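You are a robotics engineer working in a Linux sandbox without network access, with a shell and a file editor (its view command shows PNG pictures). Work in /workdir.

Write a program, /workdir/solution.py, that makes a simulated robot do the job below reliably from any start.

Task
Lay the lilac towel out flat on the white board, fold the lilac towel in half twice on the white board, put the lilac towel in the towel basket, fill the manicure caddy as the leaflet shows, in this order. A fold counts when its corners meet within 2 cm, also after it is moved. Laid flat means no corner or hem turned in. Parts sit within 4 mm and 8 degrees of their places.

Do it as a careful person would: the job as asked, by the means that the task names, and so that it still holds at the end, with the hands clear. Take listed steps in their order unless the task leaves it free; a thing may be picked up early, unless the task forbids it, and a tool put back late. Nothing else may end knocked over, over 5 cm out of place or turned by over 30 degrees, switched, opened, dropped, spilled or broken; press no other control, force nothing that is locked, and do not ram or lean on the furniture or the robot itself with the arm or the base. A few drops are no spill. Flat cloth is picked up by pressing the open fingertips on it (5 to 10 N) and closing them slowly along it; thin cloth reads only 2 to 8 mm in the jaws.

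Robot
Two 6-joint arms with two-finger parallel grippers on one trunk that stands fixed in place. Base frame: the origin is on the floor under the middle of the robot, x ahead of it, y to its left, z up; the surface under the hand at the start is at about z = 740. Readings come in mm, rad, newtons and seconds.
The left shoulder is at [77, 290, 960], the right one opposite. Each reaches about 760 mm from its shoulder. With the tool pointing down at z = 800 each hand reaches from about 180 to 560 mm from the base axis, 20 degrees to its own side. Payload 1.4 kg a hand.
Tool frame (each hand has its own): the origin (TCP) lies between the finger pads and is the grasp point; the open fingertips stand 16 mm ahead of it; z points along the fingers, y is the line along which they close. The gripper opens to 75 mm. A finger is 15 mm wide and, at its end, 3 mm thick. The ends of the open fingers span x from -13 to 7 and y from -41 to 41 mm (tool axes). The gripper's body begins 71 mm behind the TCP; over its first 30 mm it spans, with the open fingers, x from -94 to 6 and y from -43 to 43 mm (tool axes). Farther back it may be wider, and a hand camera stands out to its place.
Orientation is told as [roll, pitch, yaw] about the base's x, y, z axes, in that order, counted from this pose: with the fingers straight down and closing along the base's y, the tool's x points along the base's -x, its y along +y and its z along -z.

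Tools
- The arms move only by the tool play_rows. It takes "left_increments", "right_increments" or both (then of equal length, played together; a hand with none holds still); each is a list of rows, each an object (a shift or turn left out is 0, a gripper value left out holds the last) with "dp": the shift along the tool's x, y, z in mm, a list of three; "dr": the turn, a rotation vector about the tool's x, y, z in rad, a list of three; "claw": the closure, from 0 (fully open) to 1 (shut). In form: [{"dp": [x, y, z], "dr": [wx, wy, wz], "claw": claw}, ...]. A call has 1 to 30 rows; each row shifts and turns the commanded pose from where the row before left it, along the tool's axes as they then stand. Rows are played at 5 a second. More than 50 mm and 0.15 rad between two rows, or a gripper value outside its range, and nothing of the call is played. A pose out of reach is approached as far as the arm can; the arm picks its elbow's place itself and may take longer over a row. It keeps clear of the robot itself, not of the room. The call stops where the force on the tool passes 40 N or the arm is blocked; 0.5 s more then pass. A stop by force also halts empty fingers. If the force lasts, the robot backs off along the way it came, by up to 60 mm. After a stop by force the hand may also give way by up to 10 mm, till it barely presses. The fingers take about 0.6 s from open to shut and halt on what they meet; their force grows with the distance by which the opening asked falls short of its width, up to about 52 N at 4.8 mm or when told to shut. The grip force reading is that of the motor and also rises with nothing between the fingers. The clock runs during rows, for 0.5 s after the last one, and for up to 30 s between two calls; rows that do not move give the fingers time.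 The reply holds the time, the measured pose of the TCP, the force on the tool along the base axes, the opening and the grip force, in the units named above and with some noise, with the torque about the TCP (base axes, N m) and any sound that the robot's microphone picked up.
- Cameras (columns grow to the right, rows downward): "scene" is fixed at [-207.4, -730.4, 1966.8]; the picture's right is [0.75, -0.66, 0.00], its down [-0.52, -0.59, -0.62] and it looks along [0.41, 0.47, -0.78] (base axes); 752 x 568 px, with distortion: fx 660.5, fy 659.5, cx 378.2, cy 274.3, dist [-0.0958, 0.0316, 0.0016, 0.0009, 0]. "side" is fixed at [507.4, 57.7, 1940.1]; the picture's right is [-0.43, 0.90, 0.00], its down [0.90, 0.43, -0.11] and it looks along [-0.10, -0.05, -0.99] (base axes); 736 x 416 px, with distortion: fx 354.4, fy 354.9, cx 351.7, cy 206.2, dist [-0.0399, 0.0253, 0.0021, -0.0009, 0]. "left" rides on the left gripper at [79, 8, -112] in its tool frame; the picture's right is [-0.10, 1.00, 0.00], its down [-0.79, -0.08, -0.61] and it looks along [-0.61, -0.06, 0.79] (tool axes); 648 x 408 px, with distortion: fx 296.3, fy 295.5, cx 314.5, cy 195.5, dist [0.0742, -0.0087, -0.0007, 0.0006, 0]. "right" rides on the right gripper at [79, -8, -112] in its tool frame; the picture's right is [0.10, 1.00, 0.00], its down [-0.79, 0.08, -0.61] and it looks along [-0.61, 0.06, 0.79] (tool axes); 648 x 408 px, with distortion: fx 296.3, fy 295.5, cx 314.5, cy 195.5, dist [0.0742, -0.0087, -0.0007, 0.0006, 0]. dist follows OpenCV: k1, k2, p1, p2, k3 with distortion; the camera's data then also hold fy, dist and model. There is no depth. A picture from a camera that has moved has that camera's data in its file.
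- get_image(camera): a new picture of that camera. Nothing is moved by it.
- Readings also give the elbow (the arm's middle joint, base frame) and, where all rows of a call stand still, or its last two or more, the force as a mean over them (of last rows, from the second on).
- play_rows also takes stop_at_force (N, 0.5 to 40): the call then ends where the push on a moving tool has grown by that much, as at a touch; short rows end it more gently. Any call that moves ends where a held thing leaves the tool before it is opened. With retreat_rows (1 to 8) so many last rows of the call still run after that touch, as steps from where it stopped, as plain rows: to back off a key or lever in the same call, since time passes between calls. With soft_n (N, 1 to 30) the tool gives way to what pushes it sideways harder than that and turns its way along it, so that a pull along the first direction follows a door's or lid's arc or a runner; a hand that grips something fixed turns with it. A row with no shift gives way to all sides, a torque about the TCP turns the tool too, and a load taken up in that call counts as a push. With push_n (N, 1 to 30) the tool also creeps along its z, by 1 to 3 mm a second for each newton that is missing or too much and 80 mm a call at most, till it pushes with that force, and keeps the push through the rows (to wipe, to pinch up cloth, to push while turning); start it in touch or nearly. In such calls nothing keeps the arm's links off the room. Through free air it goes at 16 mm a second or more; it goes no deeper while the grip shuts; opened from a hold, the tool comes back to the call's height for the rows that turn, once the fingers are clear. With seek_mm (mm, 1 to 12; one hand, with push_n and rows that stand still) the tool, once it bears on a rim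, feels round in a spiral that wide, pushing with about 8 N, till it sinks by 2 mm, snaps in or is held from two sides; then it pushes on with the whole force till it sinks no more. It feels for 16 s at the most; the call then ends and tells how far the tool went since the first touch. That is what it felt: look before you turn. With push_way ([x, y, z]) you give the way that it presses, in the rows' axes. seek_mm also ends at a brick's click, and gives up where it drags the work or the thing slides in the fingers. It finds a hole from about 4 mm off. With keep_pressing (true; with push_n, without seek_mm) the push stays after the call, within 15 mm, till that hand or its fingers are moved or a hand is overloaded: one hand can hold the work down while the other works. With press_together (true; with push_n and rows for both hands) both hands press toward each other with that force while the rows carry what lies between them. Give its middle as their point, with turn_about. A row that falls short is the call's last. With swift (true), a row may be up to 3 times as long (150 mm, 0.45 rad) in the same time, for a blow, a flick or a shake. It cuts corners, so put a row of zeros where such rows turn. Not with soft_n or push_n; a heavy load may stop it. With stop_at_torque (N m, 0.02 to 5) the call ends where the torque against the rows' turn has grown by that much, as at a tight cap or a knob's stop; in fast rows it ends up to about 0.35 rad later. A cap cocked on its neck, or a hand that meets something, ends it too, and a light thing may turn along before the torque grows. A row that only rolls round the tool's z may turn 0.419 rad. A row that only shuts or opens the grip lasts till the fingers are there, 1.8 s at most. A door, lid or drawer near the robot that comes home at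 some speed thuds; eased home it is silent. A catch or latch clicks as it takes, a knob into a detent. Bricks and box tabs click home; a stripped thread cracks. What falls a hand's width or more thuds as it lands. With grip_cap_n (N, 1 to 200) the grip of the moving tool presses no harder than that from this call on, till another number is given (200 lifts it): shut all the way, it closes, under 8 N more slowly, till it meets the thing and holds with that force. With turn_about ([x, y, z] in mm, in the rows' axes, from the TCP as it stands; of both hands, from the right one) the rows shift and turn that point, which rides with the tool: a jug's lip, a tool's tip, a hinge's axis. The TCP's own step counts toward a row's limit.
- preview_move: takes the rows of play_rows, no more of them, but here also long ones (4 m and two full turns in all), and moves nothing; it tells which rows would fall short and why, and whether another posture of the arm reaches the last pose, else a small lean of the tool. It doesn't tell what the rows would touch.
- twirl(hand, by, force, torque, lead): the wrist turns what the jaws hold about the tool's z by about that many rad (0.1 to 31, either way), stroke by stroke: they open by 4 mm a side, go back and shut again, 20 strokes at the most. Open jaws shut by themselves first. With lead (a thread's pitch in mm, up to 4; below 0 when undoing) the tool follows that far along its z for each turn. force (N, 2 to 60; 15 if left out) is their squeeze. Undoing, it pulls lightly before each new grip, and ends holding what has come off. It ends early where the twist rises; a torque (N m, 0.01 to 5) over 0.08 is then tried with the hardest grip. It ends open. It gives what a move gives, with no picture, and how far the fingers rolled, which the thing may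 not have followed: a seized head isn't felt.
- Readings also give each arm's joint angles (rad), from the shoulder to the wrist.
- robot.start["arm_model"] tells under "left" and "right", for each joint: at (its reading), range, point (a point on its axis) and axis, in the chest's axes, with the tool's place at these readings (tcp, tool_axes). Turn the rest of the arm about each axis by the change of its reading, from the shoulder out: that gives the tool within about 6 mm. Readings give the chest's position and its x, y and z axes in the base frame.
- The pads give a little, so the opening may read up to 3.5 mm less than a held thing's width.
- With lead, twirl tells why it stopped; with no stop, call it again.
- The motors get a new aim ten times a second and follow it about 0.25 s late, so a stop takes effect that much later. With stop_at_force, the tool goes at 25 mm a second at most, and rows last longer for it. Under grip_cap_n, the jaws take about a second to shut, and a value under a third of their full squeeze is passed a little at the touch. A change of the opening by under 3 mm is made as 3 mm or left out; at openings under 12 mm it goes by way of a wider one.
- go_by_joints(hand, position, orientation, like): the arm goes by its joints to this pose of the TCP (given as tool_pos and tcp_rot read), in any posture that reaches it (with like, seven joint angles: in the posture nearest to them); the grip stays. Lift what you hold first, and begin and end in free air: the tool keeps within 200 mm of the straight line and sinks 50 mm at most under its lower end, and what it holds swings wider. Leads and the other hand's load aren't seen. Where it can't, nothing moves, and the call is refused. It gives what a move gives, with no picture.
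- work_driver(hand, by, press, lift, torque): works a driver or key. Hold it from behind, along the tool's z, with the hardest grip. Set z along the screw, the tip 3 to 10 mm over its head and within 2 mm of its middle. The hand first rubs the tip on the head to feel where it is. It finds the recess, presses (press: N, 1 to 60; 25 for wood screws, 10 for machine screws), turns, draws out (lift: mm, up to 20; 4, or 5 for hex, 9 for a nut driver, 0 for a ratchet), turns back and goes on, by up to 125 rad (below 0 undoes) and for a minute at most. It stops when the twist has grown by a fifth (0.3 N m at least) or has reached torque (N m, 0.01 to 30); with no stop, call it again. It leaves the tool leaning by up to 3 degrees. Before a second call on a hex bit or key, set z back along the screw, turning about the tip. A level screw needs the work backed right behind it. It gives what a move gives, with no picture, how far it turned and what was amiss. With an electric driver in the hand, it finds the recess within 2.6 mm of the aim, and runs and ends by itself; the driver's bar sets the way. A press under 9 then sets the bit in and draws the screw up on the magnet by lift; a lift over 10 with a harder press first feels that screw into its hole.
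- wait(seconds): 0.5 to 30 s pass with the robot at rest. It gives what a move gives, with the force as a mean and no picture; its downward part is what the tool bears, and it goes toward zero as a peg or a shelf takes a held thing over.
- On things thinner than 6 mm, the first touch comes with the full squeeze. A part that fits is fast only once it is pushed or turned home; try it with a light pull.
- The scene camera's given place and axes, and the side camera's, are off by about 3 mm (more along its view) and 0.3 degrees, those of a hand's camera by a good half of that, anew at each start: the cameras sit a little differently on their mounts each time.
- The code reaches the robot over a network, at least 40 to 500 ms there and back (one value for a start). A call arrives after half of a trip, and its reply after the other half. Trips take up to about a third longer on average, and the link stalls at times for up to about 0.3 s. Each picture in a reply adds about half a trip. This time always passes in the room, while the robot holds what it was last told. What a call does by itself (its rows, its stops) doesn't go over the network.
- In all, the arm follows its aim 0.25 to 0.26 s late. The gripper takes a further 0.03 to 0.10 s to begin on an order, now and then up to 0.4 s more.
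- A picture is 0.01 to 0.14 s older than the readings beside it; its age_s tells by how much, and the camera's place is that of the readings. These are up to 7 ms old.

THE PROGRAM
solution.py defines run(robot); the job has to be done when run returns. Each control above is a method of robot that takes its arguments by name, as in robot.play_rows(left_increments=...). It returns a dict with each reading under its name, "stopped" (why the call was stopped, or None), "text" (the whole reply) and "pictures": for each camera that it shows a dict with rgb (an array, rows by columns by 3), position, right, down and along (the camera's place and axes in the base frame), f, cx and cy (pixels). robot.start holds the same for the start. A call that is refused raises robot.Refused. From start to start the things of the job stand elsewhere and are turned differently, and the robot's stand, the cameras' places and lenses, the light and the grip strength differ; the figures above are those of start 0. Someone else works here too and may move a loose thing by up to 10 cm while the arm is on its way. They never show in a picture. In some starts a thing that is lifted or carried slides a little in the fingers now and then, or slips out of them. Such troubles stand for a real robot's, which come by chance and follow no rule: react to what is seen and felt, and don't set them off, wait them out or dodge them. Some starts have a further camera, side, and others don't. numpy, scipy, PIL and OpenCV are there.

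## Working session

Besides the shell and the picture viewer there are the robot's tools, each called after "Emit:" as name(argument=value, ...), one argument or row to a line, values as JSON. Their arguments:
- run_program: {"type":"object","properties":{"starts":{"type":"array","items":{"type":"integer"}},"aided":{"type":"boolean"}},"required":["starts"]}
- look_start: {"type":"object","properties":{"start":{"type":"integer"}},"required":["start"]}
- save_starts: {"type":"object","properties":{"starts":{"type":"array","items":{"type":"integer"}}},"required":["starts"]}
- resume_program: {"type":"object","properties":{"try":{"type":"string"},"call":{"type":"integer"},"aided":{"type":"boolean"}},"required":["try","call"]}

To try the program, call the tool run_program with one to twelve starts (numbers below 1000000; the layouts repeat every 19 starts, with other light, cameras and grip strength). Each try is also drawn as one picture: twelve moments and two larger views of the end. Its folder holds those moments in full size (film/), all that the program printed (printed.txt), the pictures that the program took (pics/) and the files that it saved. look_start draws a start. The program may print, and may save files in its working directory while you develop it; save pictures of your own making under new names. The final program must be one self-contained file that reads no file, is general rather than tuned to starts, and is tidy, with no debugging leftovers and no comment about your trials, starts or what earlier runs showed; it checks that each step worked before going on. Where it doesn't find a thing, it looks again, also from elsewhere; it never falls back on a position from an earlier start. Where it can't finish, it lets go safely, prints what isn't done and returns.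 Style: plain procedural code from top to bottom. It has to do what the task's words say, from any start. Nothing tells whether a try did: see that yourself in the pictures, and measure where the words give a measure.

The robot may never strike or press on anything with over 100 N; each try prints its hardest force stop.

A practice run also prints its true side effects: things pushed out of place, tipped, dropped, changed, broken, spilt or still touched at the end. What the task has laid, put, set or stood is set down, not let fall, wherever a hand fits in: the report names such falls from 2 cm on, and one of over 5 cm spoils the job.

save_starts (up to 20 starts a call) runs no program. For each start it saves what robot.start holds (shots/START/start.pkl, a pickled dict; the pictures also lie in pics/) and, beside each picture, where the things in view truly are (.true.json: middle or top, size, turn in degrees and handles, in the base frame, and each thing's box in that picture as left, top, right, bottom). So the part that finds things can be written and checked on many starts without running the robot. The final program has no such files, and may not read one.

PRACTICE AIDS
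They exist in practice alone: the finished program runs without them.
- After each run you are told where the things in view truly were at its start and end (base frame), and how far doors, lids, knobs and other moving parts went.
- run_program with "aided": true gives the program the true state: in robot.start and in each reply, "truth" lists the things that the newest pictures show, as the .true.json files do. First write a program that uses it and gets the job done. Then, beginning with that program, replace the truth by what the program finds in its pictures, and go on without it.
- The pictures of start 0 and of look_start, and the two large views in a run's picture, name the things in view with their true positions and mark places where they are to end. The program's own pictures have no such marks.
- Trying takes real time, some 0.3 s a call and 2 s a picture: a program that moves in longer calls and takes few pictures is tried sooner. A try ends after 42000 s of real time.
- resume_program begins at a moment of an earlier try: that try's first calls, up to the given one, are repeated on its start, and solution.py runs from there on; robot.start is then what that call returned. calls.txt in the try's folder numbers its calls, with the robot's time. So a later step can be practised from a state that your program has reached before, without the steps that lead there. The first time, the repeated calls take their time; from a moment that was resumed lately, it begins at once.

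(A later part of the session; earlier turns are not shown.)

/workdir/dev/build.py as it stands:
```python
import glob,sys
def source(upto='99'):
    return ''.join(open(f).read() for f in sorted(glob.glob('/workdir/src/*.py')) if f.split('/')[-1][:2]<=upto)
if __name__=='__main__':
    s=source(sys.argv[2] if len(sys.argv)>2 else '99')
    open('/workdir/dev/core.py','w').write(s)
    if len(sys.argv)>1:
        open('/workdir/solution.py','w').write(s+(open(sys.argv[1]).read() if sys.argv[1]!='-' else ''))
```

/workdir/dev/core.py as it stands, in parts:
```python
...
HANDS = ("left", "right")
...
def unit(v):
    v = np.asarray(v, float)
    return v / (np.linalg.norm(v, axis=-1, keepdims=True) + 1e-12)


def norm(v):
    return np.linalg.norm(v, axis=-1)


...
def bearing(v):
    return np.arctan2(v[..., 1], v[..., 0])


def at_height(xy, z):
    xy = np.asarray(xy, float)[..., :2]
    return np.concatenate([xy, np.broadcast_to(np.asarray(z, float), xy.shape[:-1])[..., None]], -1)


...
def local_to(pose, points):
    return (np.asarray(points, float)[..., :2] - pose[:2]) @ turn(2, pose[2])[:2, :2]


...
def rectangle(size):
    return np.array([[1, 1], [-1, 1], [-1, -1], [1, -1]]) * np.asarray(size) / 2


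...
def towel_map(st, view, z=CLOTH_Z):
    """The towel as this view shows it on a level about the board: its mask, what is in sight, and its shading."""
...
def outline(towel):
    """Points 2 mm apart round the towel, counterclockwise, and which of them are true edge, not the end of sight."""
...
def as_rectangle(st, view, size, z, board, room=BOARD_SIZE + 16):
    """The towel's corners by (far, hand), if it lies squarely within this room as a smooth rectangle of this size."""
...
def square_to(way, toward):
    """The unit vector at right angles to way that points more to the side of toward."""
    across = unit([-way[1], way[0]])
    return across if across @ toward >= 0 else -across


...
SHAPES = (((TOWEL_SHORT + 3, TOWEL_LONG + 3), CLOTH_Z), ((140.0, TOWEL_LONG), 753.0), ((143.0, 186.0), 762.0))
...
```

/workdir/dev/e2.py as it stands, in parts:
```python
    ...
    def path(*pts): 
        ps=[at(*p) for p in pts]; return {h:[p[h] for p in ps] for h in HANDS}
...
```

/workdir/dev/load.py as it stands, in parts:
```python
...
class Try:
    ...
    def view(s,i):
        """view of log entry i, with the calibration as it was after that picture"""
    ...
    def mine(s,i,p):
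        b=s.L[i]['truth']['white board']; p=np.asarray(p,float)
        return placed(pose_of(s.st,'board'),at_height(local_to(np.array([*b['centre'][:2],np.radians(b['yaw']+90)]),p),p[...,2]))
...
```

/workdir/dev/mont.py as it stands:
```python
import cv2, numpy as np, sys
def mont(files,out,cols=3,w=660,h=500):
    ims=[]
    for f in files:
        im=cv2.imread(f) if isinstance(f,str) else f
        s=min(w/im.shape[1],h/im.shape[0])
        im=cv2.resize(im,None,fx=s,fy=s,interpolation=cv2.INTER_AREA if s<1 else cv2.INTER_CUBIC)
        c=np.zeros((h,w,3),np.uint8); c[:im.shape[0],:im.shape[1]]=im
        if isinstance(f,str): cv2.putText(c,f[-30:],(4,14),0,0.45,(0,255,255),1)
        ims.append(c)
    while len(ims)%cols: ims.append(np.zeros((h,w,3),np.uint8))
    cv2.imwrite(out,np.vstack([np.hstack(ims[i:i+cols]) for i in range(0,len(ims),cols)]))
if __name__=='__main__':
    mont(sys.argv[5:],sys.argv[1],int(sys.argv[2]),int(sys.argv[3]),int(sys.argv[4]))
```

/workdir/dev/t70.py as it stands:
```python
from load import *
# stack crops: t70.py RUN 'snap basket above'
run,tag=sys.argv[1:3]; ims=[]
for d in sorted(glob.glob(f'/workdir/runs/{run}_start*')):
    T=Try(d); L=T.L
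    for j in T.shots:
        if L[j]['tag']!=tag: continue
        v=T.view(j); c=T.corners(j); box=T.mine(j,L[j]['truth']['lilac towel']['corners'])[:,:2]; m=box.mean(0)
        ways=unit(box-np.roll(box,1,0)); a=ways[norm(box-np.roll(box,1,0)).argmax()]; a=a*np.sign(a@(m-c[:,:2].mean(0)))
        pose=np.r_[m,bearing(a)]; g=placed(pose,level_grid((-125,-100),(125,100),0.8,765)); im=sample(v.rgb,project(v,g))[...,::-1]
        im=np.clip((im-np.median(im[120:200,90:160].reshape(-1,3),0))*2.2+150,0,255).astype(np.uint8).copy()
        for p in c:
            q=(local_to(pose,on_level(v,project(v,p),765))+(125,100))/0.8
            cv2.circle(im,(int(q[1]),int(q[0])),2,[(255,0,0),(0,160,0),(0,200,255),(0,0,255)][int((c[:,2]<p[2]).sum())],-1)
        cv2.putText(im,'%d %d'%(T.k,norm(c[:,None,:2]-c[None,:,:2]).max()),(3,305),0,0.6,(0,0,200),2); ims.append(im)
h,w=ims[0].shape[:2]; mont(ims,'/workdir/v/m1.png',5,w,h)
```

```bash
cd /workdir; cat src/40_move.py; grep -h -E "STACK|in_basket" runs/025_*/res.txt | cut -c1-170 | head -70
```

```text
# ---------------------------------------------------------------- room for the hands

BODY_BALLS = np.array([[85, 0, -119, 31], [45, 0, -110, 22], [-44, 0, -166, 45], [-44, 0, -120, 40]]
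                      + [[x, y, -88, 24] for x in (-16, -72) for y in (-32, 0, 32)], float)
FINGER_BALLS = np.array([[-3, 1, 6, 9], [-8, 2, -10, 14], [-14, 3, -28, 20], [-8, 12, -56, 17], [-34, 12, -56, 17]], float)
SHELF_MARGINS = np.repeat([0.0, 18.0, 11.0], [2, 8, 10])


def balls(place, axes, width, fingers=True):
    """Centres and radii of balls that fill the hand at these poses."""
    parts = [BODY_BALLS] + [(FINGER_BALLS + [0, width / 2, 0, 0]) * [1, side, 1, 1] for side in (-1, 1) if fingers]
    parts = np.concatenate(parts)
    return place[..., None, :] + parts[:, :3] @ np.swapaxes(axes, -1, -2), parts[:, 3]


def block(pose, size, top, rim=0.0):
    """An upright prism to keep clear of: a rectangle with a rounded rim about it."""
    return SimpleNamespace(pose=np.asarray(pose, float), size=np.asarray(size, float), top=top, rim=rim)


def gap_to(thing, centres, radii):
    beside = norm(np.maximum(np.abs(local_to(thing.pose, centres)) - thing.size / 2, 0)) - thing.rim
    above = centres[..., 2] - thing.top
    return (np.hypot(np.maximum(beside, 0), np.maximum(above, 0)) + np.minimum(np.maximum(beside, above), 0) - radii).min(-1)


def round_the_board(st):
    """Blocks for what stands about the board: the robot's shelf, the bottles, the leaflet and the basket or, once seen, its walls."""
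    board, (far, side) = pose_of(st, "board"), BOARD_SIZE / 2
    parts = [(board, (0, side + 320), (900, 600), 838), (board, (far + 230, side + 50), (400, 640), 1010)]
    if st.basket is None:
        parts.append((board, (0, -side - 310), (900, 600), BASKET_RIM + 4))
    else:
        parts += [(st.basket, way * (BASKET_SIZE / 2 - 8), np.where(way, 20, BASKET_SIZE), BASKET_RIM + 4) for way in np.r_[np.eye(2), -np.eye(2)]]
    return [block([0, 0, 0], SHELF_SIZE, SHELF_TOP + 20, 28)] + [block([*placed(pose, [*place, 0])[:2], pose[2]], size, top)
                                                                 for pose, place, size, top in parts]


def in_the_way(st, hand):
    """The blocks about the board, and one for the other hand while that holds the towel."""
    centres = balls(*pose_now(st, OTHER[hand]), 40.0)[0]
    middle = (centres.min(0) + centres.max(0)) / 2
    other = block([*middle[:2], 0], np.ptp(centres, axis=0)[:2], centres[:, 2].max() + 60, 45)
    return [other] * (OTHER[hand] in st.grips) + round_the_board(st)


def clearance(place, axes, width, things):
    """The smallest gap between the hand and these things, the table and the robot's own stand."""
    centres, radii = balls(place, axes, width)
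    stand = [block([0, 0, 0], SHELF_SIZE, SHELF_TOP), block([0, 0, 0], (0, 0), 2000, 70)]
    stand += [block([*arm_base(hand)[:2], 0], (0, 0), 1040, 70) for hand in HANDS]
    body, body_radii = balls(place, axes, width, fingers=False)
    gaps = [gap_to(thing, centres, radii) for thing in things + stand] + [(body[..., 2] - body_radii).min(-1) - BOARD_Z]
    gaps.append(gap_to(stand[0], centres, radii + SHELF_MARGINS))
    return np.min(gaps, 0)


def arms_apart(st, poses):
    """The room to spare between the two arms when the hands have these poses."""
    (a, a_radii), (b, b_radii) = [balls(*poses[hand], 40.0) for hand in HANDS]
    joints = [chain(hand, joints_to_read(st, hand, *poses[hand]))[2] for hand in HANDS]
    left, right = [np.linspace(points[1:4], points[2:5], 9).reshape(-1, 3) for points in joints]
    return min((norm(a[:, None] - b) - a_radii[:, None] - b_radii).min() - 15, norm(left[:, None] - right).min() - 150)


def reachable(st, hand, place, axes):
    return joint_room(joints_to_read(st, hand, place, axes))


# ---------------------------------------------------------------- moving the arms

def joints_now(st, hand):
    return joints_for(hand, *read_pose(st.reply, hand))


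def pose_now(st, hand):
    return true_pose(st, hand, joints_now(st, hand))


def claw_for(width):
    return float(np.clip(1 - width / 75.0, 0, 1))


def rows_needed(paths, shift, angle):
    """For each step of these paths in joint space, how many rows it takes at this shift and turn a row."""
    needed = 1e-6
    for hand, path in paths.items():
        places, axes = zip(*[chain(hand, q)[:2] for q in path])
        turns = norm(vec_of(np.swapaxes(axes[:-1], 1, 2) @ np.array(axes[1:])))
        needed = np.maximum(needed, np.maximum(norm(np.diff(places, axis=0)) / shift, turns / angle))
    return needed


def play(st, aims, widths=None, **options):
    """Play aims in joint space, one a row where that is allowed. widths: for a hand, the openings that it takes along the way."""
    paths = {hand: np.concatenate([[st.aim[hand]], path]) for hand, path in aims.items()}
    steps = [(index, part / count) for index, count in enumerate(np.ceil(rows_needed(paths, 48.0, 0.144)))
             for part in range(1, int(count) + 1)]
    for first in range(0, len(steps), 30):
        rows = {}
        for hand, path in paths.items():
            place, axes = chain(hand, st.aim[hand])[:2]
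            rows[hand + "_increments"] = []
            for index, share in steps[first:first + 30]:
                st.aim[hand] = path[index] + share * (path[index + 1] - path[index])
                new_place, new_axes = chain(hand, st.aim[hand])[:2]
                row = {"dp": (axes.T @ (new_place - place)).tolist(), "dr": vec_of(axes.T @ new_axes).tolist()}
                if hand in (widths or {}):
                    row["claw"] = claw_for(np.broadcast_to(widths[hand], len(path) - 1)[index])
                rows[hand + "_increments"].append(row)
                place, axes = new_place, new_axes
        st.reply = st.robot.play_rows(**rows, **options)
        if st.reply["stopped"] or "out of reach" in st.reply["text"]:
            for hand in aims:
                st.aim[hand], st.adrift[hand] = joints_now(st, hand), True
            return False
    return True


def follow(st, paths, speed=45.0, widths=None, **options):
    """Move along paths in joint space, of equal length; each joint's aim leads it by its drag."""
    aims = {}
    for hand, path in paths.items():
        moves = np.diff(np.concatenate([[joints_now(st, hand)], path]), axis=0)
        led = np.clip(path + JOINT_DRAG * np.tanh(moves * len(path) / 0.01), JOINT_LOW - 0.02, JOINT_HIGH + 0.02)
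        aims[hand] = np.concatenate([[st.aim[hand]], led])
    done = np.r_[0, np.cumsum(rows_needed(aims, speed, 0.13))]
    count = int(np.ceil(done[-1] + min(2.5, done[-1]) + 0.5))
    pace = np.minimum(np.minimum((np.arange(count) + 1) / 2, (count - np.arange(count) - 0.5) / 3.5), 1)
    marks = np.cumsum(pace) * done[-1] / pace.sum()
    return play(st, {hand: np.stack([np.interp(marks, done, joint) for joint in path.T], -1)
                     for hand, path in aims.items()}, widths, **options)


def through(st, hand, poses):
    """A path in joint space on straight lines through true poses, from where the hand is."""
    poses, shares = [pose_now(st, hand)] + list(poses), np.linspace(0, 1, 13)[1:]
    path = []
    for (start, start_axes), (end, end_axes) in zip(poses, poses[1:]):
        first, last = joints_to_read(st, hand, start, start_axes), joints_to_read(st, hand, end, end_axes)
        swing = vec_of(start_axes.T @ end_axes)
        for share in shares:
            axes = start_axes @ rot_of(share * swing) if norm(swing) < 0.5 else true_pose(st, hand, first + share * (last - first))[1]
            path.append(joints_to_read(st, hand, start + share * (end - start), axes))
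    return np.clip(path, JOINT_LOW, JOINT_HIGH)


def go(st, poses, speed=30.0, widths=None, **options):
    """Take hands on straight lines through their lists of poses."""
    return follow(st, {hand: through(st, hand, way) for hand, way in poses.items()}, speed, widths, **options)


def swing_to(st, goals, things, widths=None, speed=45.0):
    """Take hands to poses by their joints, by a higher way where the direct one passes too near these things."""
    paths = {}
    for hand, (place, axes) in goals.items():
        start, end = joints_now(st, hand), np.clip(joints_to_read(st, hand, place, axes), JOINT_LOW, JOINT_HIGH)
        best = (-np.inf, None)
        for rise in (0.0, 0.15, 0.3, 0.5, 0.7):
            shares = np.linspace(0, 1, 25)[1:, None]
            arch = np.minimum(1.6 * np.sin(np.pi * shares), 1) * rise * np.array([0, -1, 0.25, 0.4, 0, 0])
            path = np.clip(start + shares * (end - start) + arch, JOINT_LOW, JOINT_HIGH)
            places, turned = map(np.array, zip(*[true_pose(st, hand, q) for q in path]))
            gaps = np.minimum(clearance(places, turned, 75.0, things), places[:, 2] - 790)
            spare = min((gaps - np.minimum(25, np.linspace(gaps[0], gaps[-1], len(gaps)) - 3)).min(), 0)
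            best = max(best, (spare, path), key=lambda item: item[0])
        paths[hand] = best[1]
    arrived = follow(st, paths, speed, widths)
    for hand in goals:
        if arrived and st.adrift[hand]:
            anchor(st, hand)
    return arrived


def anchor(st, hand):
    """After a stop the commanded pose is only roughly known: set it anew."""
    place, axes = chain(hand, st.aim[hand])[:2]
    angles = Rotation.from_matrix(axes @ tool_axes(0.0, 0.0).T).as_euler("xyz")
    try:
        st.reply = st.robot.go_by_joints(hand=hand, position=place.tolist(), orientation=angles.tolist(),
                                         like=st.reply[hand + "_joint angles"])
        st.adrift[hand] = bool(st.reply["stopped"])
    except st.robot.Refused:
        pass


def settle(st, goals, within=2.0, tries=3):
    """Close in on true poses, joint by joint, against the joints' drag."""
    for _ in range(tries):
        aims = {}
        for hand, (place, axes) in goals.items():
            now, now_axes = pose_now(st, hand)
            if norm(now - place) > within or norm(vec_of(now_axes.T @ axes)) > 0.01 * within:
                q, wanted = joints_now(st, hand), joints_to_read(st, hand, place, axes)
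                way = np.sign(wanted - q) * (np.abs(wanted - q) > 0.0008 * within)
                lead = np.clip(way * (st.aim[hand] - q), 0.6 * JOINT_DRAG, 1.6 * JOINT_DRAG)
                aims[hand] = np.clip(q + 0.8 * (wanted - q) + way * lead, JOINT_LOW - 0.03, JOINT_HIGH + 0.03)
        if not aims:
            return True
        shift_aims(st, aims)
    return all(norm(pose_now(st, hand)[0] - place) <= within for hand, (place, _) in goals.items())


def shift_aims(st, aims, widths=None, rows=3):
    """Bring the aims straight to these joint angles."""
    rows = max(rows, *[int(np.abs(aim - st.aim[hand]).sum() / 0.09) + 1 for hand, aim in aims.items()])
    return play(st, {hand: np.linspace(st.aim[hand], aim, rows + 1)[1:] for hand, aim in aims.items()}, widths)


def tip_pose(tip, axes):
    return tip - axes @ FINGERTIP, axes


def tip_now(st, hand):
    place, axes = pose_now(st, hand)
    return place + axes @ FINGERTIP


def least_costly(st, hand, tip, axes, cost, things, width, room=0.05):
    """Of these axes, the least costly with which the fingertips get to tip: (cost, pose), or (inf, None)."""
    place = tip - axes @ FINGERTIP
    q = joints_to_read(st, hand, place, axes)
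    cost = np.where(joint_room(q) > room, cost + np.maximum(0.85 - q[:, 2], 0), np.inf)
    fit = np.isfinite(cost)
    cost[fit] += np.where(clearance(place[fit], axes[fit], width, things) > 5, 0, np.inf)
    best = cost.argmin()
    return cost[best], (place[best], axes[best]) if np.isfinite(cost[best]) else None


def leaning(st, hand, tip, axes, things, width=5.0):
    """The pose nearest to these axes that has the fingertips at tip, or as near to it as the arm reaches."""
    spin, lean = [grid.ravel() for grid in np.meshgrid(np.arange(-12, 13) * 0.15, np.arange(-10, 29) * 0.05)]
    facing = turn(2, azimuth(hand, tip))
    easy = arm_base(hand) + 400 * turn(2, azimuth(hand, pose_of(st, "board")))[:, 0]
    for share in np.linspace(0, 1, 21):
        choices = facing @ turn(1, -lean) @ facing.T @ turn(2, spin) @ rot_of(min(4 * share, 1) * np.cross(UP, axes[:, 2])) @ axes
        pose = least_costly(st, hand, tip + share * (easy - tip) * [1, 1, 0], choices, np.abs(lean) + 1.5 * np.abs(spin), things, width)[1]
        if pose is not None:
            return pose
    raise OutOfReach("the arm does not get there")


def pressing(hand, q, force):
    """The aim at which an arm that is held at q pushes with this force at its fingertips."""
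    place, axes, points, ways = chain(hand, q)
    torques = np.cross(ways, place + axes @ FINGERTIP - points) @ force / 1000
    return q + torques / JOINT_STIFFNESS + 0.6 * JOINT_DRAG * np.tanh(torques / JOINT_STIFFNESS / JOINT_DRAG)


def set_jaws(st, widths, rows=1):
    """Open or shut the fingers, evenly over so many rows."""
    steps = {hand: np.linspace(st.reply[hand + "_grip_width"], width, rows + 1)[1:] for hand, width in widths.items()}
    tremble = np.array([0, 0, 0, 0, 0, 1e-3]) * ((rows - 1 - np.arange(rows)) % 2)[:, None]
    play(st, {hand: st.aim[hand] + tremble for hand in widths}, steps)


def park(st, hands):
    """Hands high and to the side, out of each other's way and of the cameras'."""
    spots = {hand: (np.array([290.0, 330.0 * SIDE[hand], 990.0]), tool_axes(0.0, 0.25)) for hand in hands}
    spots = {hand: spot for hand, spot in spots.items() if norm(pose_now(st, hand)[0] - spot[0]) > 40}
    if spots:
        swing_to(st, spots, round_the_board(st))


def viewpoint(st, hand, points, things, distance=420.0, unlike=(), width=0.0):
    """A pose from which this hand's camera sees the points well: steeply, from about that distance."""
    random = np.random.default_rng(0)
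    count, middle, own = 30000, points.mean(0), st.camera[hand]
    margin = cv2.erode(finger_mask(st, hand, width), np.ones((25, 25), np.uint8), borderValue=0)
    sight = unit(np.c_[random.normal(0, 0.6, (count, 2)), np.ones(count)])
    tried = np.c_[middle + sight * distance * random.uniform(0.7, 1.5, (count, 1)), random.uniform(-0.3, 0.9, count),
                  random.normal(0, 0.35, count), random.uniform(-1.8, 1.8, count)]
    for spread in (1.0, 1.0, 0.5, 0.0):
        camera = tried[:, :3]
        axes = tool_axes(azimuth(hand, camera), tried[:, 3]) @ turn(0, tried[:, 4]) @ turn(2, tried[:, 5])
        place = camera - axes @ own.place
        q = joints_to_read(st, hand, place, axes)
        fit = (joint_room(q) > 0.08) & (q[:, 2] > 0.8) & (place[:, 2] > 850)
        fit[fit] = clearance(place[fit], axes[fit], width, things) > 30
        if not fit.any():
            raise OutOfReach("no pose to look from")
        place, axes, camera, q, tried = place[fit], axes[fit], camera[fit], q[fit], tried[fit]
        local, away = (points - place[:, None]) @ axes, camera[:, None] - points
        seen = sample(margin, project(own, local)) * ((local - own.place) @ own.axes[:, 2] > 50)
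        seen *= past_shelf(camera[:, None], points)
        score = (4 * seen.mean(1) - np.arccos(unit(away)[..., 2]).mean(1)
                 - np.abs(np.log(norm(away).mean(1) / distance)) - 0.1 * norm(q - joints_now(st, hand)))
        for other in unlike:
            score -= 2.0 * np.exp(-(norm(unit(camera - middle) - unit(other - middle)) / 0.3) ** 2)
        best = tried[np.argsort(-score)[:40]]
        tried = np.repeat(best, 50, 0)
        tried = np.r_[best, tried + spread * random.normal(size=tried.shape) * [30, 30, 30, 0.1, 0.1, 0.2]]
    return place[score.argmax()], axes[score.argmax()]


def board_points(st):
    return placed(pose_of(st, "board"), level_grid((-200, -240), (201, 241), 80, BOARD_Z).reshape(-1, 3))


def look_over(st, hand, points, views=(), distance=420.0):
    """Take the hand to where it sees these points, from a side that these views have not taken, and look."""
    things = in_the_way(st, hand)
    swing_to(st, {hand: viewpoint(st, hand, points, things, distance, [view.place for view in views])}, things, {hand: 0.0})
    return look_at_board(st, hand)


def locate_board(st, views):
    """Find the board in these views, else in new ones of the table ahead."""
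    for hand, ahead in (("left", 400.0), ("right", 400.0), ("left", 540.0), ("right", 540.0), (None, None)):
        if find_board(st, views):
            fitted = [register(st, seat_camera(st, view), "board", board_edges, (28, 12, 5, 3), 40)
                      for view in views if view.name in HANDS]
            if any(fitted) or hand is None:
                return
        else:
            set_pose(st, "board", (ahead or 0.0, 0.0, 0.0), 100.0)
        if hand:
            park(st, HANDS)
            things = round_the_board(st)
            views = views + [look(st, "scene")]
            swing_to(st, {hand: viewpoint(st, hand, board_points(st), things)}, things, {hand: 0.0})
            views.append(look(st, hand))
    raise GiveUp("the white board is not to be seen")
STACK 16 [[3, 6], [9, 14], [10, 1]] [3, 9, 22, 22]
STACK 18 [[6, 0], [18, -3], [15, -10]] [3, 8, 20, 17] box [[-53, -64], [118, -56], [112, 82], [-64, 59]]
  in_basket #121-123 t=271+3 (True, {}, 'pairs [6, 6, 7, 7] spread 18 (3d 24)', [765, 748, 753, 762])
STACK 16 [[3, 1], [-8, 8], [2, -5]] [3, 9, 25, 15]
STACK 17 [[1, -4], [-1, -7], [-2, 10]] [3, 9, 20, 21]
STACK 15 [[0, -4], [4, -11], [4, 4]] [3, 9, 19, 22] box [[106, -73], [110, 64], [-65, 73], [-81, -55]]
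  in_basket #118-120 t=269+3 (True, {}, 'pairs [4, 4, 6, 8] spread 15 (3d 19)', [767, 748, 754, 764])
STACK 21 [[3, 5], [-1, -3], [-15, 13]] [3, 10, 17, 27]
STACK 19 [[11, -2], [9, -16], [-2, 0]] [3, 9, 17, 24] box [[-63, -68], [124, -55], [103, 80], [-57, 66]]
  in_basket #263-265 t=633+3 (True, {}, 'pairs [2, 2, 11, 14] spread 19 (3d 22)', [762, 754, 748, 769])
STACK 18 [[2, -1], [0, -8], [-1, 10]] [4, 10, 18, 22]
STACK 15 [[8, -2], [11, -11], [12, -1]] [3, 9, 17, 22] box [[121, -69], [113, 70], [-64, 66], [-62, -62]]
  in_basket #143-145 t=342+4 (True, {'off': 0.9}, 'pairs [4, 4, 9, 9] spread 15 (3d 22)', [762, 754, 748, 767])
STACK 12 [[2, -1], [3, -8], [-2, 3]] [3, 9, 16, 22]
STACK 15 [[4, -2], [15, -1], [8, 1]] [3, 8, 16, 21] box [[-98, -88], [81, -60], [58, 74], [-109, 48]]
  in_basket #117-119 t=255+3 (True, {}, 'pairs [4, 4, 5, 7] spread 15 (3d 19)', [766, 748, 753, 761])
STACK 13 [[0, -2], [-1, -7], [-1, 6]] [3, 9, 15, 21]
STACK 13 [[3, -2], [10, -5], [13, -1]] [3, 8, 15, 21] box [[-51, -65], [127, -44], [106, 93], [-69, 66]]
  in_basket #116-118 t=261+3 (True, {'off': 0.9}, 'pairs [4, 4, 5, 5] spread 12 (3d 22)', [766, 748, 753, 760])
STACK 16 [[6, 2], [4, -6], [0, 10]] [3, 9, 14, 23]
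STACK 16 [[4, 6], [5, -10], [3, 5]] [3, 9, 6, 24] box [[118, -65], [111, 71], [-69, 65], [-68, -65]]
  in_basket #265-267 t=594+3 (True, {}, 'pairs [1, 1, 6, 11] spread 15 (3d 23)', [754, 751, 769, 748])
STACK 14 [[3, 4], [-8, -1], [-3, 12]] [3, 9, 24, 23]
STACK 17 [[8, 6], [0, -9], [10, 5]] [3, 8, 17, 20] box [[-68, -55], [114, -63], [107, 70], [-73, 68]]
  in_basket #118-120 t=290+3 (True, {}, 'pairs [2, 2, 9, 9] spread 17 (3d 20)', [765, 748, 753, 762])
STACK 18 [[2, 0], [-4, -10], [-3, 8]] [5, 11, 15, 22]
STACK 12 [[4, 2], [4, 0], [4, 12]] [3, 8, 14, 25]
STACK 13 [[5, 5], [9, 6], [11, 7]] [3, 8, 13, 25] box [[-52, -62], [116, -51], [107, 87], [-71, 76]]
  in_basket #143-145 t=314+4 (True, {}, 'pairs [2, 2, 4, 7] spread 13 (3d 25)', [758, 753, 748, 770])
STACK 18 [[4, 0], [0, -6], [3, 12]] [3, 9, 17, 20]
STACK 12 [[-1, 0], [1, 0], [-1, 12]] [3, 9, 19, 22]
STACK 14 [[-4, 1], [-2, -6], [3, 8]] [3, 9, 18, 23] box [[-70, -55], [114, -65], [112, 74], [-69, 70]]
  in_basket #124-126 t=272+3 (True, {}, 'pairs [4, 4, 6, 9] spread 14 (3d 21)', [768, 748, 754, 763])
STACK 18 [[9, 5], [5, -4], [4, 14]] [6, 9, 14, 24]
STACK 13 [[11, 3], [6, -6], [12, 7]] [3, 7, 8, 22] box [[-69, -54], [108, -51], [100, 87], [-73, 74]]
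  in_basket #281-283 t=635+3 (True, {}, 'pairs [4, 4, 9, 9] spread 13 (3d 23)', [752, 753, 767, 748])
STACK 16 [[3, 1], [4, -5], [3, 11]] [3, 9, 15, 22]
STACK 16 [[5, 0], [8, -9], [12, 8]] [3, 8, 17, 20] box [[119, -61], [119, 76], [-59, 73], [-64, -60]]
  in_basket #120-122 t=267+3 (True, {'off': 0.9}, 'pairs [5, 5, 9, 10] spread 16 (3d 21)', [765, 748, 753, 762])
STACK 13 [[0, -4], [-6, -10], [-6, 3]] [3, 9, 18, 22]
STACK 34 [[2, -14], [3, -35], [0, -33]] [3, 3, 6, 13] box [[-94, -96], [82, -56], [59, 71], [-124, 37]]
  in_basket #116-122 t=276+12 (False, {'turned': 1.2, 'off': 0.9}, 'pairs [3, 3, 14, 14] spread 34 (3d 34)', [758, 748, 748, 751])
```

```bash
cd /workdir/dev; python3 build.py; python3 t70.py 025 'snap basket above' && python3 -c "
import cv2; print(cv2.imread('/workdir/v/m1.png').shape)"
```

```text
(939, 1250, 3)
```

View /workdir/v/m1.png

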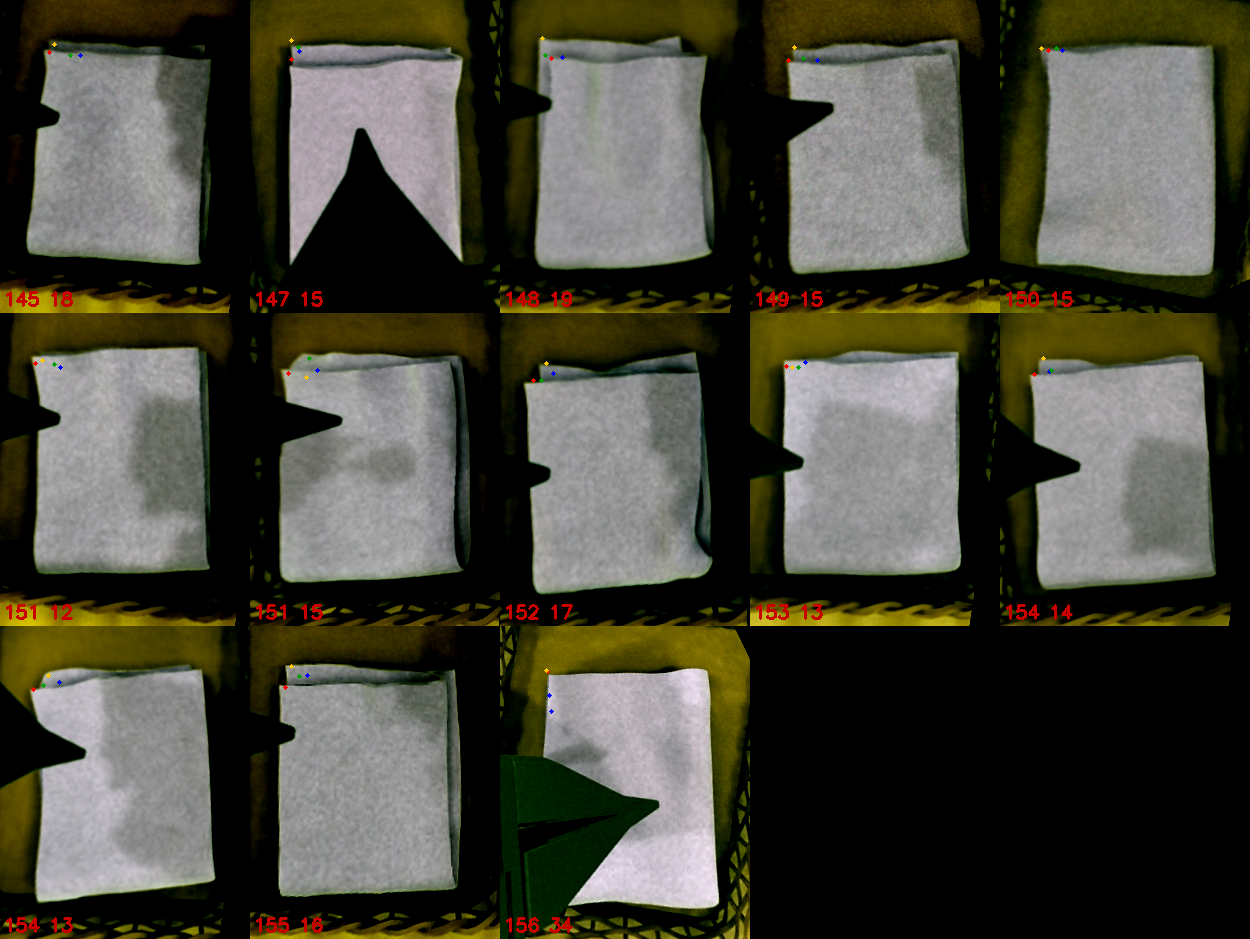

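```bash
cd /workdir/dev; cat > t72.py <<'E'
from load import *
# stack measure data
def measure(st,v,frame,corners,z=757.0):
    towel=towel_map(st,v,z); edge,real=outline(towel)
    c=corners[1,'right']; along=unit(corners[1,'left']-c); across=square_to(along,corners[0,'right']-c)
    loc=np.c_[(edge-c)@along,(edge-c)@across]; out=[]
    for k,(lo,hi),mid in ((0,(12,45),90),(1,(12,45),70),(0,(90,120),90),(1,(120,155),70)):
        ends=[]
        for s in (-1,1):
            m=(loc[:,1-k]>lo)&(loc[:,1-k]<hi)&(s*(loc[:,k]-mid)>0)&real
            if m.sum()<6: ends.append((np.nan,np.nan)); continue
            tan=s*((v.place[:2]-edge[m].mean(0))@(along,across)[k])/(v.place[2]-z)
            ends.append((s*np.median(loc[m,k]),tan))
        out.append((ends[0][0]+ends[1][0],ends[0][1],ends[1][1]))
    return out
D=[]
for run in sys.argv[1:]:
  for d in sorted(glob.glob(f'/workdir/runs/{run}_start*')):
    if not os.path.exists(d+'/log.pkl'): continue
    T=Try(d); L=T.L; st=T.st
    for j in T.shots:
        tag=L[j]['tag']
        if not (tag.startswith(('in_basket','see_towel','shape_of')) or tag.endswith('above') and tag.startswith('snap')) or j not in T.file: continue
        tr=L[j]['truth'].get('lilac towel')
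        if not tr or L[j]['kw']['camera'] not in HANDS: continue
        c=np.array(tr['own_corners']); sp=norm(c[:,None,:2]-c[None,:,:2]).max()
        if sp>70 or c[:,2].max()>790: continue
        v=T.view(j); c=T.corners(j); box=T.mine(j,tr['corners'])[:,:2]; m=box.mean(0)
        ways=unit(box-np.roll(box,1,0)); a=ways[norm(box-np.roll(box,1,0)).argmax()]; a=a*np.sign(a@(m-c[:,:2].mean(0)))
        frame=np.r_[m,bearing(a)-np.pi/2]
        towel=towel_map(st,v,762); edge=outline(towel)[0]
        if len(edge)<80: continue
        loc=local_to(frame,edge); tips=[edge[(loc@w).argmax()] for w in rectangle((2,2))]
        corners=as_rectangle(st,v,*SHAPES[2],frame); ok=corners is not None
        if not ok: corners=dict(zip(((1,'left'),(0,'left'),(0,'right'),(1,'right')),tips))
        lc=local_to(frame,c); o=np.argsort(c[:,2])
        D.append(dict(run=run,k=T.k,j=j,tag=tag,ok=ok,sp=sp,lc=lc[o],z=c[o,2],m=measure(st,v,frame,corners),dist=norm(v.place-at_height(m,760))))
pickle.dump(D,open('/tmp/d72.pkl','wb')); print(len(D))
E
time python3 t72.py 020 021 022 023 024 025 2>&1 | tail -3
cat > t73.py <<'E'
import pickle,numpy as np
D=pickle.load(open('/tmp/d72.pkl','rb'))
for d in sorted(D,key=lambda d:d['sp']):
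    m=np.array(d['m']); v=m[:,0]-9*np.abs(m[:,1:]).sum(1)
    if d['tag'].startswith('snap'): continue
    print(d['run'],d['k'],d['tag'][:6],'ok' if d['ok'] else '--','sp %2d dy %2d dx %2d'%(d['sp'],np.ptp(d['lc'][:,1]),np.ptp(d['lc'][:,0])),'L %.0f W %.0f L2 %.0f W2 %.0f'%tuple(v),'tan %.1f'%np.abs(m[:2,1:]).max())
E
python3 t73.py | awk 'NR%2==0 || $6>20' | head -120
```

```text
103
025 150 see_to -- sp 12 dy 10 dx  5 L 181 W 139 L2 180 W2 142 tan 1.3
025 154 see_to ok sp 12 dy 12 dx  1 L 175 W 140 L2 175 W2 140 tan 1.0
025 151 see_to ok sp 13 dy 12 dx  1 L 173 W 138 L2 173 W2 140 tan 0.9
025 151 see_to -- sp 13 dy  4 dx 12 L 40 W nan L2 nan W2 nan tan nan
025 151 see_to ok sp 13 dy  4 dx 12 L 180 W 133 L2 183 W2 139 tan 0.3
025 156 see_to ok sp 13 dy 12 dx  6 L 171 W 132 L2 175 W2 138 tan 1.1
025 153 see_to -- sp 13 dy  6 dx 11 L 171 W 124 L2 180 W2 129 tan 1.9
025 154 in_bas ok sp 13 dy 12 dx 11 L 183 W 136 L2 177 W2 139 tan 0.4
025 152 see_to ok sp 14 dy 13 dx 10 L 176 W 135 L2 182 W2 141 tan 1.2
024 136 see_to ok sp 14 dy 14 dx  3 L 174 W 141 L2 175 W2 143 tan 0.7
025 154 see_to -- sp 14 dy 13 dx  7 L 119 W nan L2 nan W2 9 tan nan
025 154 shape_ ok sp 14 dy 13 dx  7 L 184 W 137 L2 181 W2 138 tan 0.3
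025 147 see_to -- sp 15 dy 15 dx  3 L 142 W nan L2 nan W2 nan tan nan
025 147 shape_ ok sp 15 dy 15 dx  3 L 186 W 136 L2 180 W2 141 tan 0.3
025 150 see_to -- sp 15 dy  2 dx 14 L 170 W 123 L2 183 W2 147 tan 2.0
025 149 in_bas ok sp 15 dy 11 dx 12 L 183 W 136 L2 180 W2 140 tan 0.4
025 149 see_to -- sp 15 dy 11 dx 12 L 174 W 140 L2 183 W2 150 tan 1.3
025 151 in_bas ok sp 16 dy 15 dx  4 L 186 W 135 L2 179 W2 145 tan 0.4
025 151 see_to ok sp 16 dy 15 dx  5 L 175 W 135 L2 176 W2 142 tan 1.2
025 155 in_bas ok sp 16 dy 16 dx 11 L 183 W 141 L2 177 W2 146 tan 0.5
025 155 see_to ok sp 16 dy 16 dx 11 L 184 W 138 L2 179 W2 142 tan 0.3
025 147 see_to ok sp 17 dy 16 dx  3 L 177 W 138 L2 173 W2 142 tan 1.0
025 152 see_to -- sp 17 dy 14 dx  9 L nan W nan L2 nan W2 nan tan nan
025 152 see_to ok sp 17 dy 14 dx  9 L 183 W 140 L2 179 W2 142 tan 0.3
024 143 see_to ok sp 17 dy 17 dx  3 L 174 W 137 L2 172 W2 141 tan 0.9
025 149 see_to ok sp 18 dy 18 dx  2 L 180 W 137 L2 176 W2 141 tan 0.7
024 133 see_to ok sp 18 dy 17 dx  7 L 175 W 136 L2 177 W2 143 tan 0.9
025 145 see_to -- sp 18 dy 10 dx 17 L 113 W nan L2 nan W2 -6 tan nan
025 145 shape_ ok sp 18 dy 10 dx 17 L 175 W 134 L2 180 W2 142 tan 0.3
024 141 see_to ok sp 19 dy 15 dx 12 L 177 W 133 L2 180 W2 145 tan 0.7
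025 148 see_to ok sp 21 dy 15 dx 18 L 179 W 134 L2 184 W2 137 tan 1.0
024 144 see_to ok sp 22 dy 18 dx 12 L 178 W 146 L2 177 W2 140 tan 0.8
024 138 see_to ok sp 23 dy 15 dx 18 L 176 W 134 L2 180 W2 136 tan 0.8
024 139 see_to -- sp 23 dy 16 dx 20 L 181 W 150 L2 184 W2 145 tan 1.5
024 139 shape_ ok sp 23 dy 16 dx 20 L 185 W 150 L2 183 W2 143 tan 0.3
024 138 see_to ok sp 25 dy 10 dx 24 L 174 W 137 L2 177 W2 148 tan 0.8
024 135 see_to -- sp 30 dy 28 dx  9 L 188 W 136 L2 187 W2 150 tan 1.1
024 135 shape_ ok sp 30 dy 28 dx  9 L 184 W 140 L2 183 W2 144 tan 0.2
025 156 in_bas ok sp 34 dy 34 dx  3 L 188 W 133 L2 187 W2 137 tan 0.2
025 156 in_bas ok sp 34 dy 34 dx  3 L 188 W 124 L2 190 W2 140 tan 0.6
025 156 in_bas ok sp 34 dy 34 dx  3 L 186 W 132 L2 186 W2 137 tan 0.7
025 156 see_to -- sp 34 dy 34 dx  3 L 189 W 143 L2 187 W2 153 tan 1.9
025 156 shape_ ok sp 34 dy 34 dx  3 L 188 W 132 L2 187 W2 137 tan 0.2
024 136 see_to -- sp 40 dy 24 dx 40 L 163 W 112 L2 149 W2 141 tan 1.0
024 137 see_to -- sp 40 dy 23 dx 39 L 183 W 127 L2 168 W2 145 tan 1.7
025 145 see_to ok sp 47 dy 40 dx 25 L 189 W 131 L2 175 W2 134 tan 1.1
024 143 see_to -- sp 55 dy 55 dx 15 L 192 W 94 L2 124 W2 136 tan 1.4
real	0m10.942s
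user	0m10.287s
sys	0m1.159s
```

```bash
cd /workdir/dev; cat t68.py | head -30; python3 t68.py 025 | cut -c1-200; grep -h -E "^  *fold_(forward|across) " ../runs/025_*/res.txt | cut -c1-200 | head -34
```

```text
from load import *
# fold 1 data
rows=[]
for d in sorted(glob.glob('/workdir/runs/0[123]*_start*')):
    if not os.path.exists(d+'/log.pkl') or int(os.path.basename(d)[:3])<int(sys.argv[1]): continue
    L=pickle.load(open(d+'/log.pkl','rb'))
    ends=[i for i,l in enumerate(L) if l['tag']=='fold_forward' and L[i-1]['tag']=='fold_over']
    if not ends: continue
    T=Try(d); st=T.st
    def tip(i,h):
        st.belief=L[i]['belief'].copy(); st.seen_at=dict(L[i]['seen_at']); st.reply=[e['r'] for e in L[:i+1] if 't' in e['r']][-1]; return tip_now(st,h),pose_now(st,h)[1]
    for e in ends:
        a=e-1
        while L[a]['tag']=='fold_over': a-=1
        p=a
        while L[p]['tag']=='pinch': p-=1
        for h in HANDS:
            t0,R0=tip(a-1,h); b=pose_of(st,'board'); c0=T.corners(p); l0=local_to(b,c0); l0-=l0.mean(0)
            k=lambda sx,sy: (l0@[sx,sy]).argmax(); s=SIDE[h]; n,f,of=k(-1,s),k(1,s),k(1,-s)
            t1,R1=tip(e-1,h); c1=T.corners(e-1); c2=T.corners(e+1)
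            def frame(c,a,b): y=unit(c[a,:2]-c[b,:2]); return np.array([square_to(y,(1,0)),y])
            F0,F=frame(c0,n,k(-1,-s)),frame(c2,f,of)
            r=dict(d=os.path.basename(d),n=e,h=h,tip0=F0@(t0-c0[n])[:2],w=st.reply[h+'_grip_width'],tip1=F@(t1-c1[f])[:2],z1=t1[2]-745,held=F@(c1[n]-t1)[:2],fin=F@(c2[n]-c2[f])[:2],z=c2[[f,n],2]-745,
                   lean=np.arccos(-R1[2,2]),R1=R1,pull=(c1[f]-c0[f])[0],moved=F@(c2[f]-c1[f])[:2],long=norm((c0[n]-c0[k(-1,-s)])[:2]),far=norm((c2[f]-c2[of])[:2]),z0=c0[[f,n],2]-745,span=norm(tip(e-1,'left')[0]-tip(e-1,'right')[0])-norm(tip(a-1,'left')[0]-tip(a-1,'right')[0]))
            rows.append(r)
            if h=='left' and len(sys.argv)>2: print(r['d'][1:].replace('_start',':'),*['%s%s'%(k,np.round(r[k]).astype(int).tolist()) for k in ('tip0','tip1','held','fin','z','moved','far','span')],'w%.1f'%r['w'])
pickle.dump(rows,open('/tmp/f1.pkl','wb'))
  fold_forward #51-72 t=119+40 (True, 'pairs [7, 7, 14, 14] spread 364 (3d 364)', [[40, 182, 8], [45, -183, 3], [47, -176, 17], [47, 169, 7]])
  fold_across #75-99 t=168+50 (True, 'pairs [6, 6, 9, 10] spread 16 (3d 25)', [[57, -116, 22], [49, -131, 3], [52, -125, 9], [60, -129, 22]])
  fold_forward #222-243 t=554+35 (True, 'pairs [4, 4, 23, 23] spread 366 (3d 366)', [[144, 161, 3], [121, -185, 13], [118, -187, 3], [128, 179, 3]])
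  fold_across #248-271 t=602+59 (True, 'pairs [3, 3, 5, 11] spread 16 (3d 24)', [[132, -127, 15], [133, -121, 9], [130, -122, 3], [122, -113, 25]])
  fold_forward #51-70 t=122+35 (True, 'pairs [5, 5, 13, 13] spread 368 (3d 368)', [[42, 175, 7], [46, -188, 4], [47, -193, 13], [48, 165, 7]])
  fold_across #73-96 t=164+52 (True, 'pairs [4, 4, 4, 10] spread 17 (3d 20)', [[56, -107, 21], [58, -117, 3], [59, -121, 9], [58, -124, 20]])
  fold_forward #194-214 t=491+33 (True, 'pairs [5, 5, 24, 24] spread 365 (3d 365)', [[4, 174, 7], [-2, -175, 15], [-4, -180, 3], [-17, 185, 3]])
  fold_across #217-240 t=533+46 (True, 'pairs [3, 3, 6, 20] spread 21 (3d 31)', [[-1, -136, 17], [3, -128, 10], [0, -133, 3], [-16, -121, 27]])
  fold_forward #75-94 t=188+38 (True, 'pairs [2, 2, 10, 10] spread 365 (3d 365)', [[-1, 174, 19], [-5, -181, 21], [-3, -180, 9], [0, 184, 4]])
  fold_across #97-120 t=235+50 (True, 'pairs [2, 2, 7, 10] spread 18 (3d 20)', [[-6, -124, 18], [-3, -117, 10], [-5, -116, 4], [-5, -106, 22]])
  fold_forward #50-69 t=115+29 (True, 'pairs [2, 2, 21, 21] spread 362 (3d 362)', [[137, 170, 8], [115, -189, 3], [116, -191, 17], [144, 151, 9]])
  fold_across #72-93 t=152+47 (True, 'pairs [2, 2, 4, 7] spread 12 (3d 19)', [[114, -173, 22], [116, -176, 3], [118, -177, 9], [119, -184, 16]])
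  fold_forward #50-68 t=121+33 (True, 'pairs [2, 2, 19, 19] spread 365 (3d 365)', [[38, 177, 9], [45, -187, 4], [43, -188, 14], [45, 159, 11]])
  fold_across #71-94 t=161+47 (True, 'pairs [2, 2, 5, 6] spread 13 (3d 19)', [[44, -136, 21], [45, -142, 3], [46, -144, 9], [45, -149, 15]])
  fold_forward #197-217 t=454+32 (True, 'pairs [6, 6, 21, 21] spread 362 (3d 362)', [[37, -188, 18], [62, 152, 14], [53, 171, 9], [31, -190, 9]])
  fold_across #220-243 t=492+49 (True, 'pairs [6, 6, 7, 9] spread 16 (3d 22)', [[43, -156, 9], [41, -164, 14], [38, -148, 23], [37, -158, 3]])
  fold_forward #50-70 t=125+42 (True, 'pairs [4, 4, 15, 15] spread 364 (3d 364)', [[31, 182, 8], [28, -183, 4], [29, -179, 19], [36, 168, 11]])
  fold_across #73-96 t=176+57 (True, 'pairs [5, 5, 8, 9] spread 14 (3d 23)', [[28, -121, 23], [30, -132, 3], [33, -128, 9], [22, -134, 24]])
  fold_forward #236-254 t=592+34 (True, 'pairs [0, 0, 11, 11] spread 363 (3d 363)', [[24, -190, 24], [36, 164, 11], [32, 174, 5], [24, -190, 14]])
  fold_across #257-280 t=636+58 (True, 'pairs [2, 2, 9, 11] spread 18 (3d 19)', [[42, -122, 11], [36, -132, 15], [37, -114, 22], [40, -122, 5]])
  fold_forward #71-92 t=168+32 (True, 'pairs [5, 5, 19, 19] spread 367 (3d 367)', [[104, 164, 22], [110, -180, 15], [107, -184, 3], [101, 183, 3]])
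  fold_across #97-121 t=212+49 (True, 'pairs [2, 2, 4, 10] spread 12 (3d 25)', [[112, -123, 14], [112, -121, 8], [108, -123, 3], [112, -111, 25]])
  fold_forward #248-268 t=564+31 (True, 'pairs [1, 1, 8, 8] spread 363 (3d 363)', [[101, -189, 3], [110, 174, 10], [109, 166, 22], [102, -189, 18]])
  fold_across #271-293 t=602+46 (True, 'pairs [4, 4, 6, 12] spread 18 (3d 21)', [[96, -123, 3], [100, -111, 20], [96, -129, 17], [100, -123, 9]])
  fold_forward #55-76 t=126+37 (True, 'pairs [2, 2, 14, 14] spread 367 (3d 367)', [[102, 177, 4], [105, -189, 6], [103, -190, 15], [108, 164, 8]])
  fold_across #79-102 t=170+48 (True, 'pairs [1, 1, 1, 12] spread 12 (3d 22)', [[106, -159, 22], [107, -171, 3], [106, -171, 9], [108, -171, 19]])
  fold_forward #209-230 t=481+38 (True, 'pairs [11, 11, 15, 15] spread 366 (3d 366)', [[106, -174, 14], [103, 171, 12], [98, 185, 3], [97, -181, 8]])
  fold_across #236-258 t=532+48 (True, 'pairs [6, 6, 10, 10] spread 18 (3d 23)', [[110, -152, 9], [106, -162, 14], [105, -144, 24], [101, -158, 6]])
  fold_forward #50-71 t=116+35 (True, 'pairs [2, 2, 17, 17] spread 367 (3d 367)', [[-13, 183, 4], [-19, -184, 5], [-17, -184, 12], [-5, 168, 8]])
  fold_across #74-98 t=160+54 (True, 'pairs [3, 3, 6, 10] spread 16 (3d 22)', [[-5, -110, 22], [-8, -121, 3], [-5, -120, 9], [-4, -126, 15]])
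  fold_forward #50-69 t=125+37 (True, 'pairs [4, 4, 16, 16] spread 370 (3d 370)', [[127, 190, 4], [137, -176, 8], [135, -180, 17], [131, 174, 12]])
  fold_across #72-94 t=169+52 (True, 'pairs [4, 4, 7, 8] spread 13 (3d 20)', [[131, -165, 22], [137, -168, 3], [137, -172, 9], [131, -178, 18]])
```

```bash
cd /workdir/dev; python3 t68.py 025 x | cut -c1-200; cat t69.py | head -20
```

```text
25:145 tip0[30, -18] tip1[-37, -25] held[0, 4] fin[6, -12] z[8, 7] moved[0, 0] far364 span-9 w5.7
25:146 tip0[33, -19] tip1[-35, -26] held[0, 0] fin[16, -17] z[3, 3] moved[0, 2] far366 span-9 w2.4
25:147 tip0[21, -13] tip1[-38, -25] held[-2, -4] fin[6, -11] z[7, 7] moved[-1, 0] far363 span-4 w4.5
25:148 tip0[29, -18] tip1[-40, -25] held[-1, 12] fin[21, -12] z[3, 7] moved[0, 1] far365 span-9 w5.4
25:149 tip0[29, -18] tip1[-37, -26] held[-2, 15] fin[-1, -10] z[4, 19] moved[0, 0] far365 span-3 w5.5
25:150 tip0[33, -21] tip1[-33, -31] held[0, 15] fin[8, -19] z[8, 9] moved[1, 0] far360 span-11 w4.0
25:151 tip0[35, -13] tip1[-34, -25] held[0, 10] fin[7, -18] z[9, 11] moved[0, 0] far364 span-7 w5.5
25:151 tip0[33, -20] tip1[-32, -28] held[0, 6] fin[10, -18] z[9, 14] moved[1, 0] far362 span-8 w6.3
25:152 tip0[30, -20] tip1[-37, -29] held[-1, 18] fin[5, -14] z[8, 11] moved[0, 0] far364 span-11 w5.5
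25:152 tip0[30, -21] tip1[-37, -27] held[-1, 18] fin[4, -10] z[5, 11] moved[1, 1] far363 span-6 w5.5
25:153 tip0[33, -21] tip1[-35, -32] held[-2, 17] fin[3, -19] z[3, 22] moved[2, 1] far367 span-7 w5.4
25:153 tip0[31, -23] tip1[-35, -28] held[-4, 20] fin[-1, -8] z[10, 22] moved[0, 0] far363 span-1 w4.0
25:154 tip0[35, -21] tip1[-36, -27] held[-2, 15] fin[6, -13] z[4, 8] moved[0, 0] far366 span-3 w4.9
25:154 tip0[33, -21] tip1[-35, -32] held[-2, 17] fin[5, -14] z[3, 12] moved[1, 0] far366 span-10 w4.9
25:155 tip0[32, -20] tip1[-34, -32] held[0, 19] fin[8, -15] z[4, 8] moved[0, 0] far367 span-8 w4.2
25:156 tip0[35, -19] tip1[-37, -29] held[-1, 15] fin[3, -16] z[4, 12] moved[0, 0] far366 span-3 w5.1
import pickle,numpy as np
exec(open('/workdir/dev/t63.py').read().split('t0x,t0y')[0].split('\n',3)[3])
A=pickle.load(open('/tmp/f1.pkl','rb'))
for h in ('left','right'):
    R=[r for r in A if r['h']==h and np.abs(r['fin']).max()<30]; print(h,len(R),len(A)//2)
    t0x,t0y,t1x,t1y,hx,hy,mx,my=[g(lambda r:r[k][i]) for k in('tip0','tip1','held','moved') for i in (0,1)]
    lean,w,far,span=[g(lambda r:r[k]) for k in ('lean','w','far','span')]
    print('means',*['%.1f'%x.mean() for x in (t0x,t0y,t1x,t1y,hx,hy,mx,my)])
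    reg('x',g(lambda r:r['fin'][0]),t1x=t1x,t0x=t0x,w=w,lean=lean,mx=mx); reg('x',g(lambda r:r['fin'][0]),t1x=t1x,hx=hx,w=w,mx=mx)
    reg('y',g(lambda r:r['fin'][1]),t1y=t1y,t0y=t0y,w=w,far=far,my=my); reg('y',g(lambda r:r['fin'][1]),t1y=t1y,hy=hy,my=my)
```

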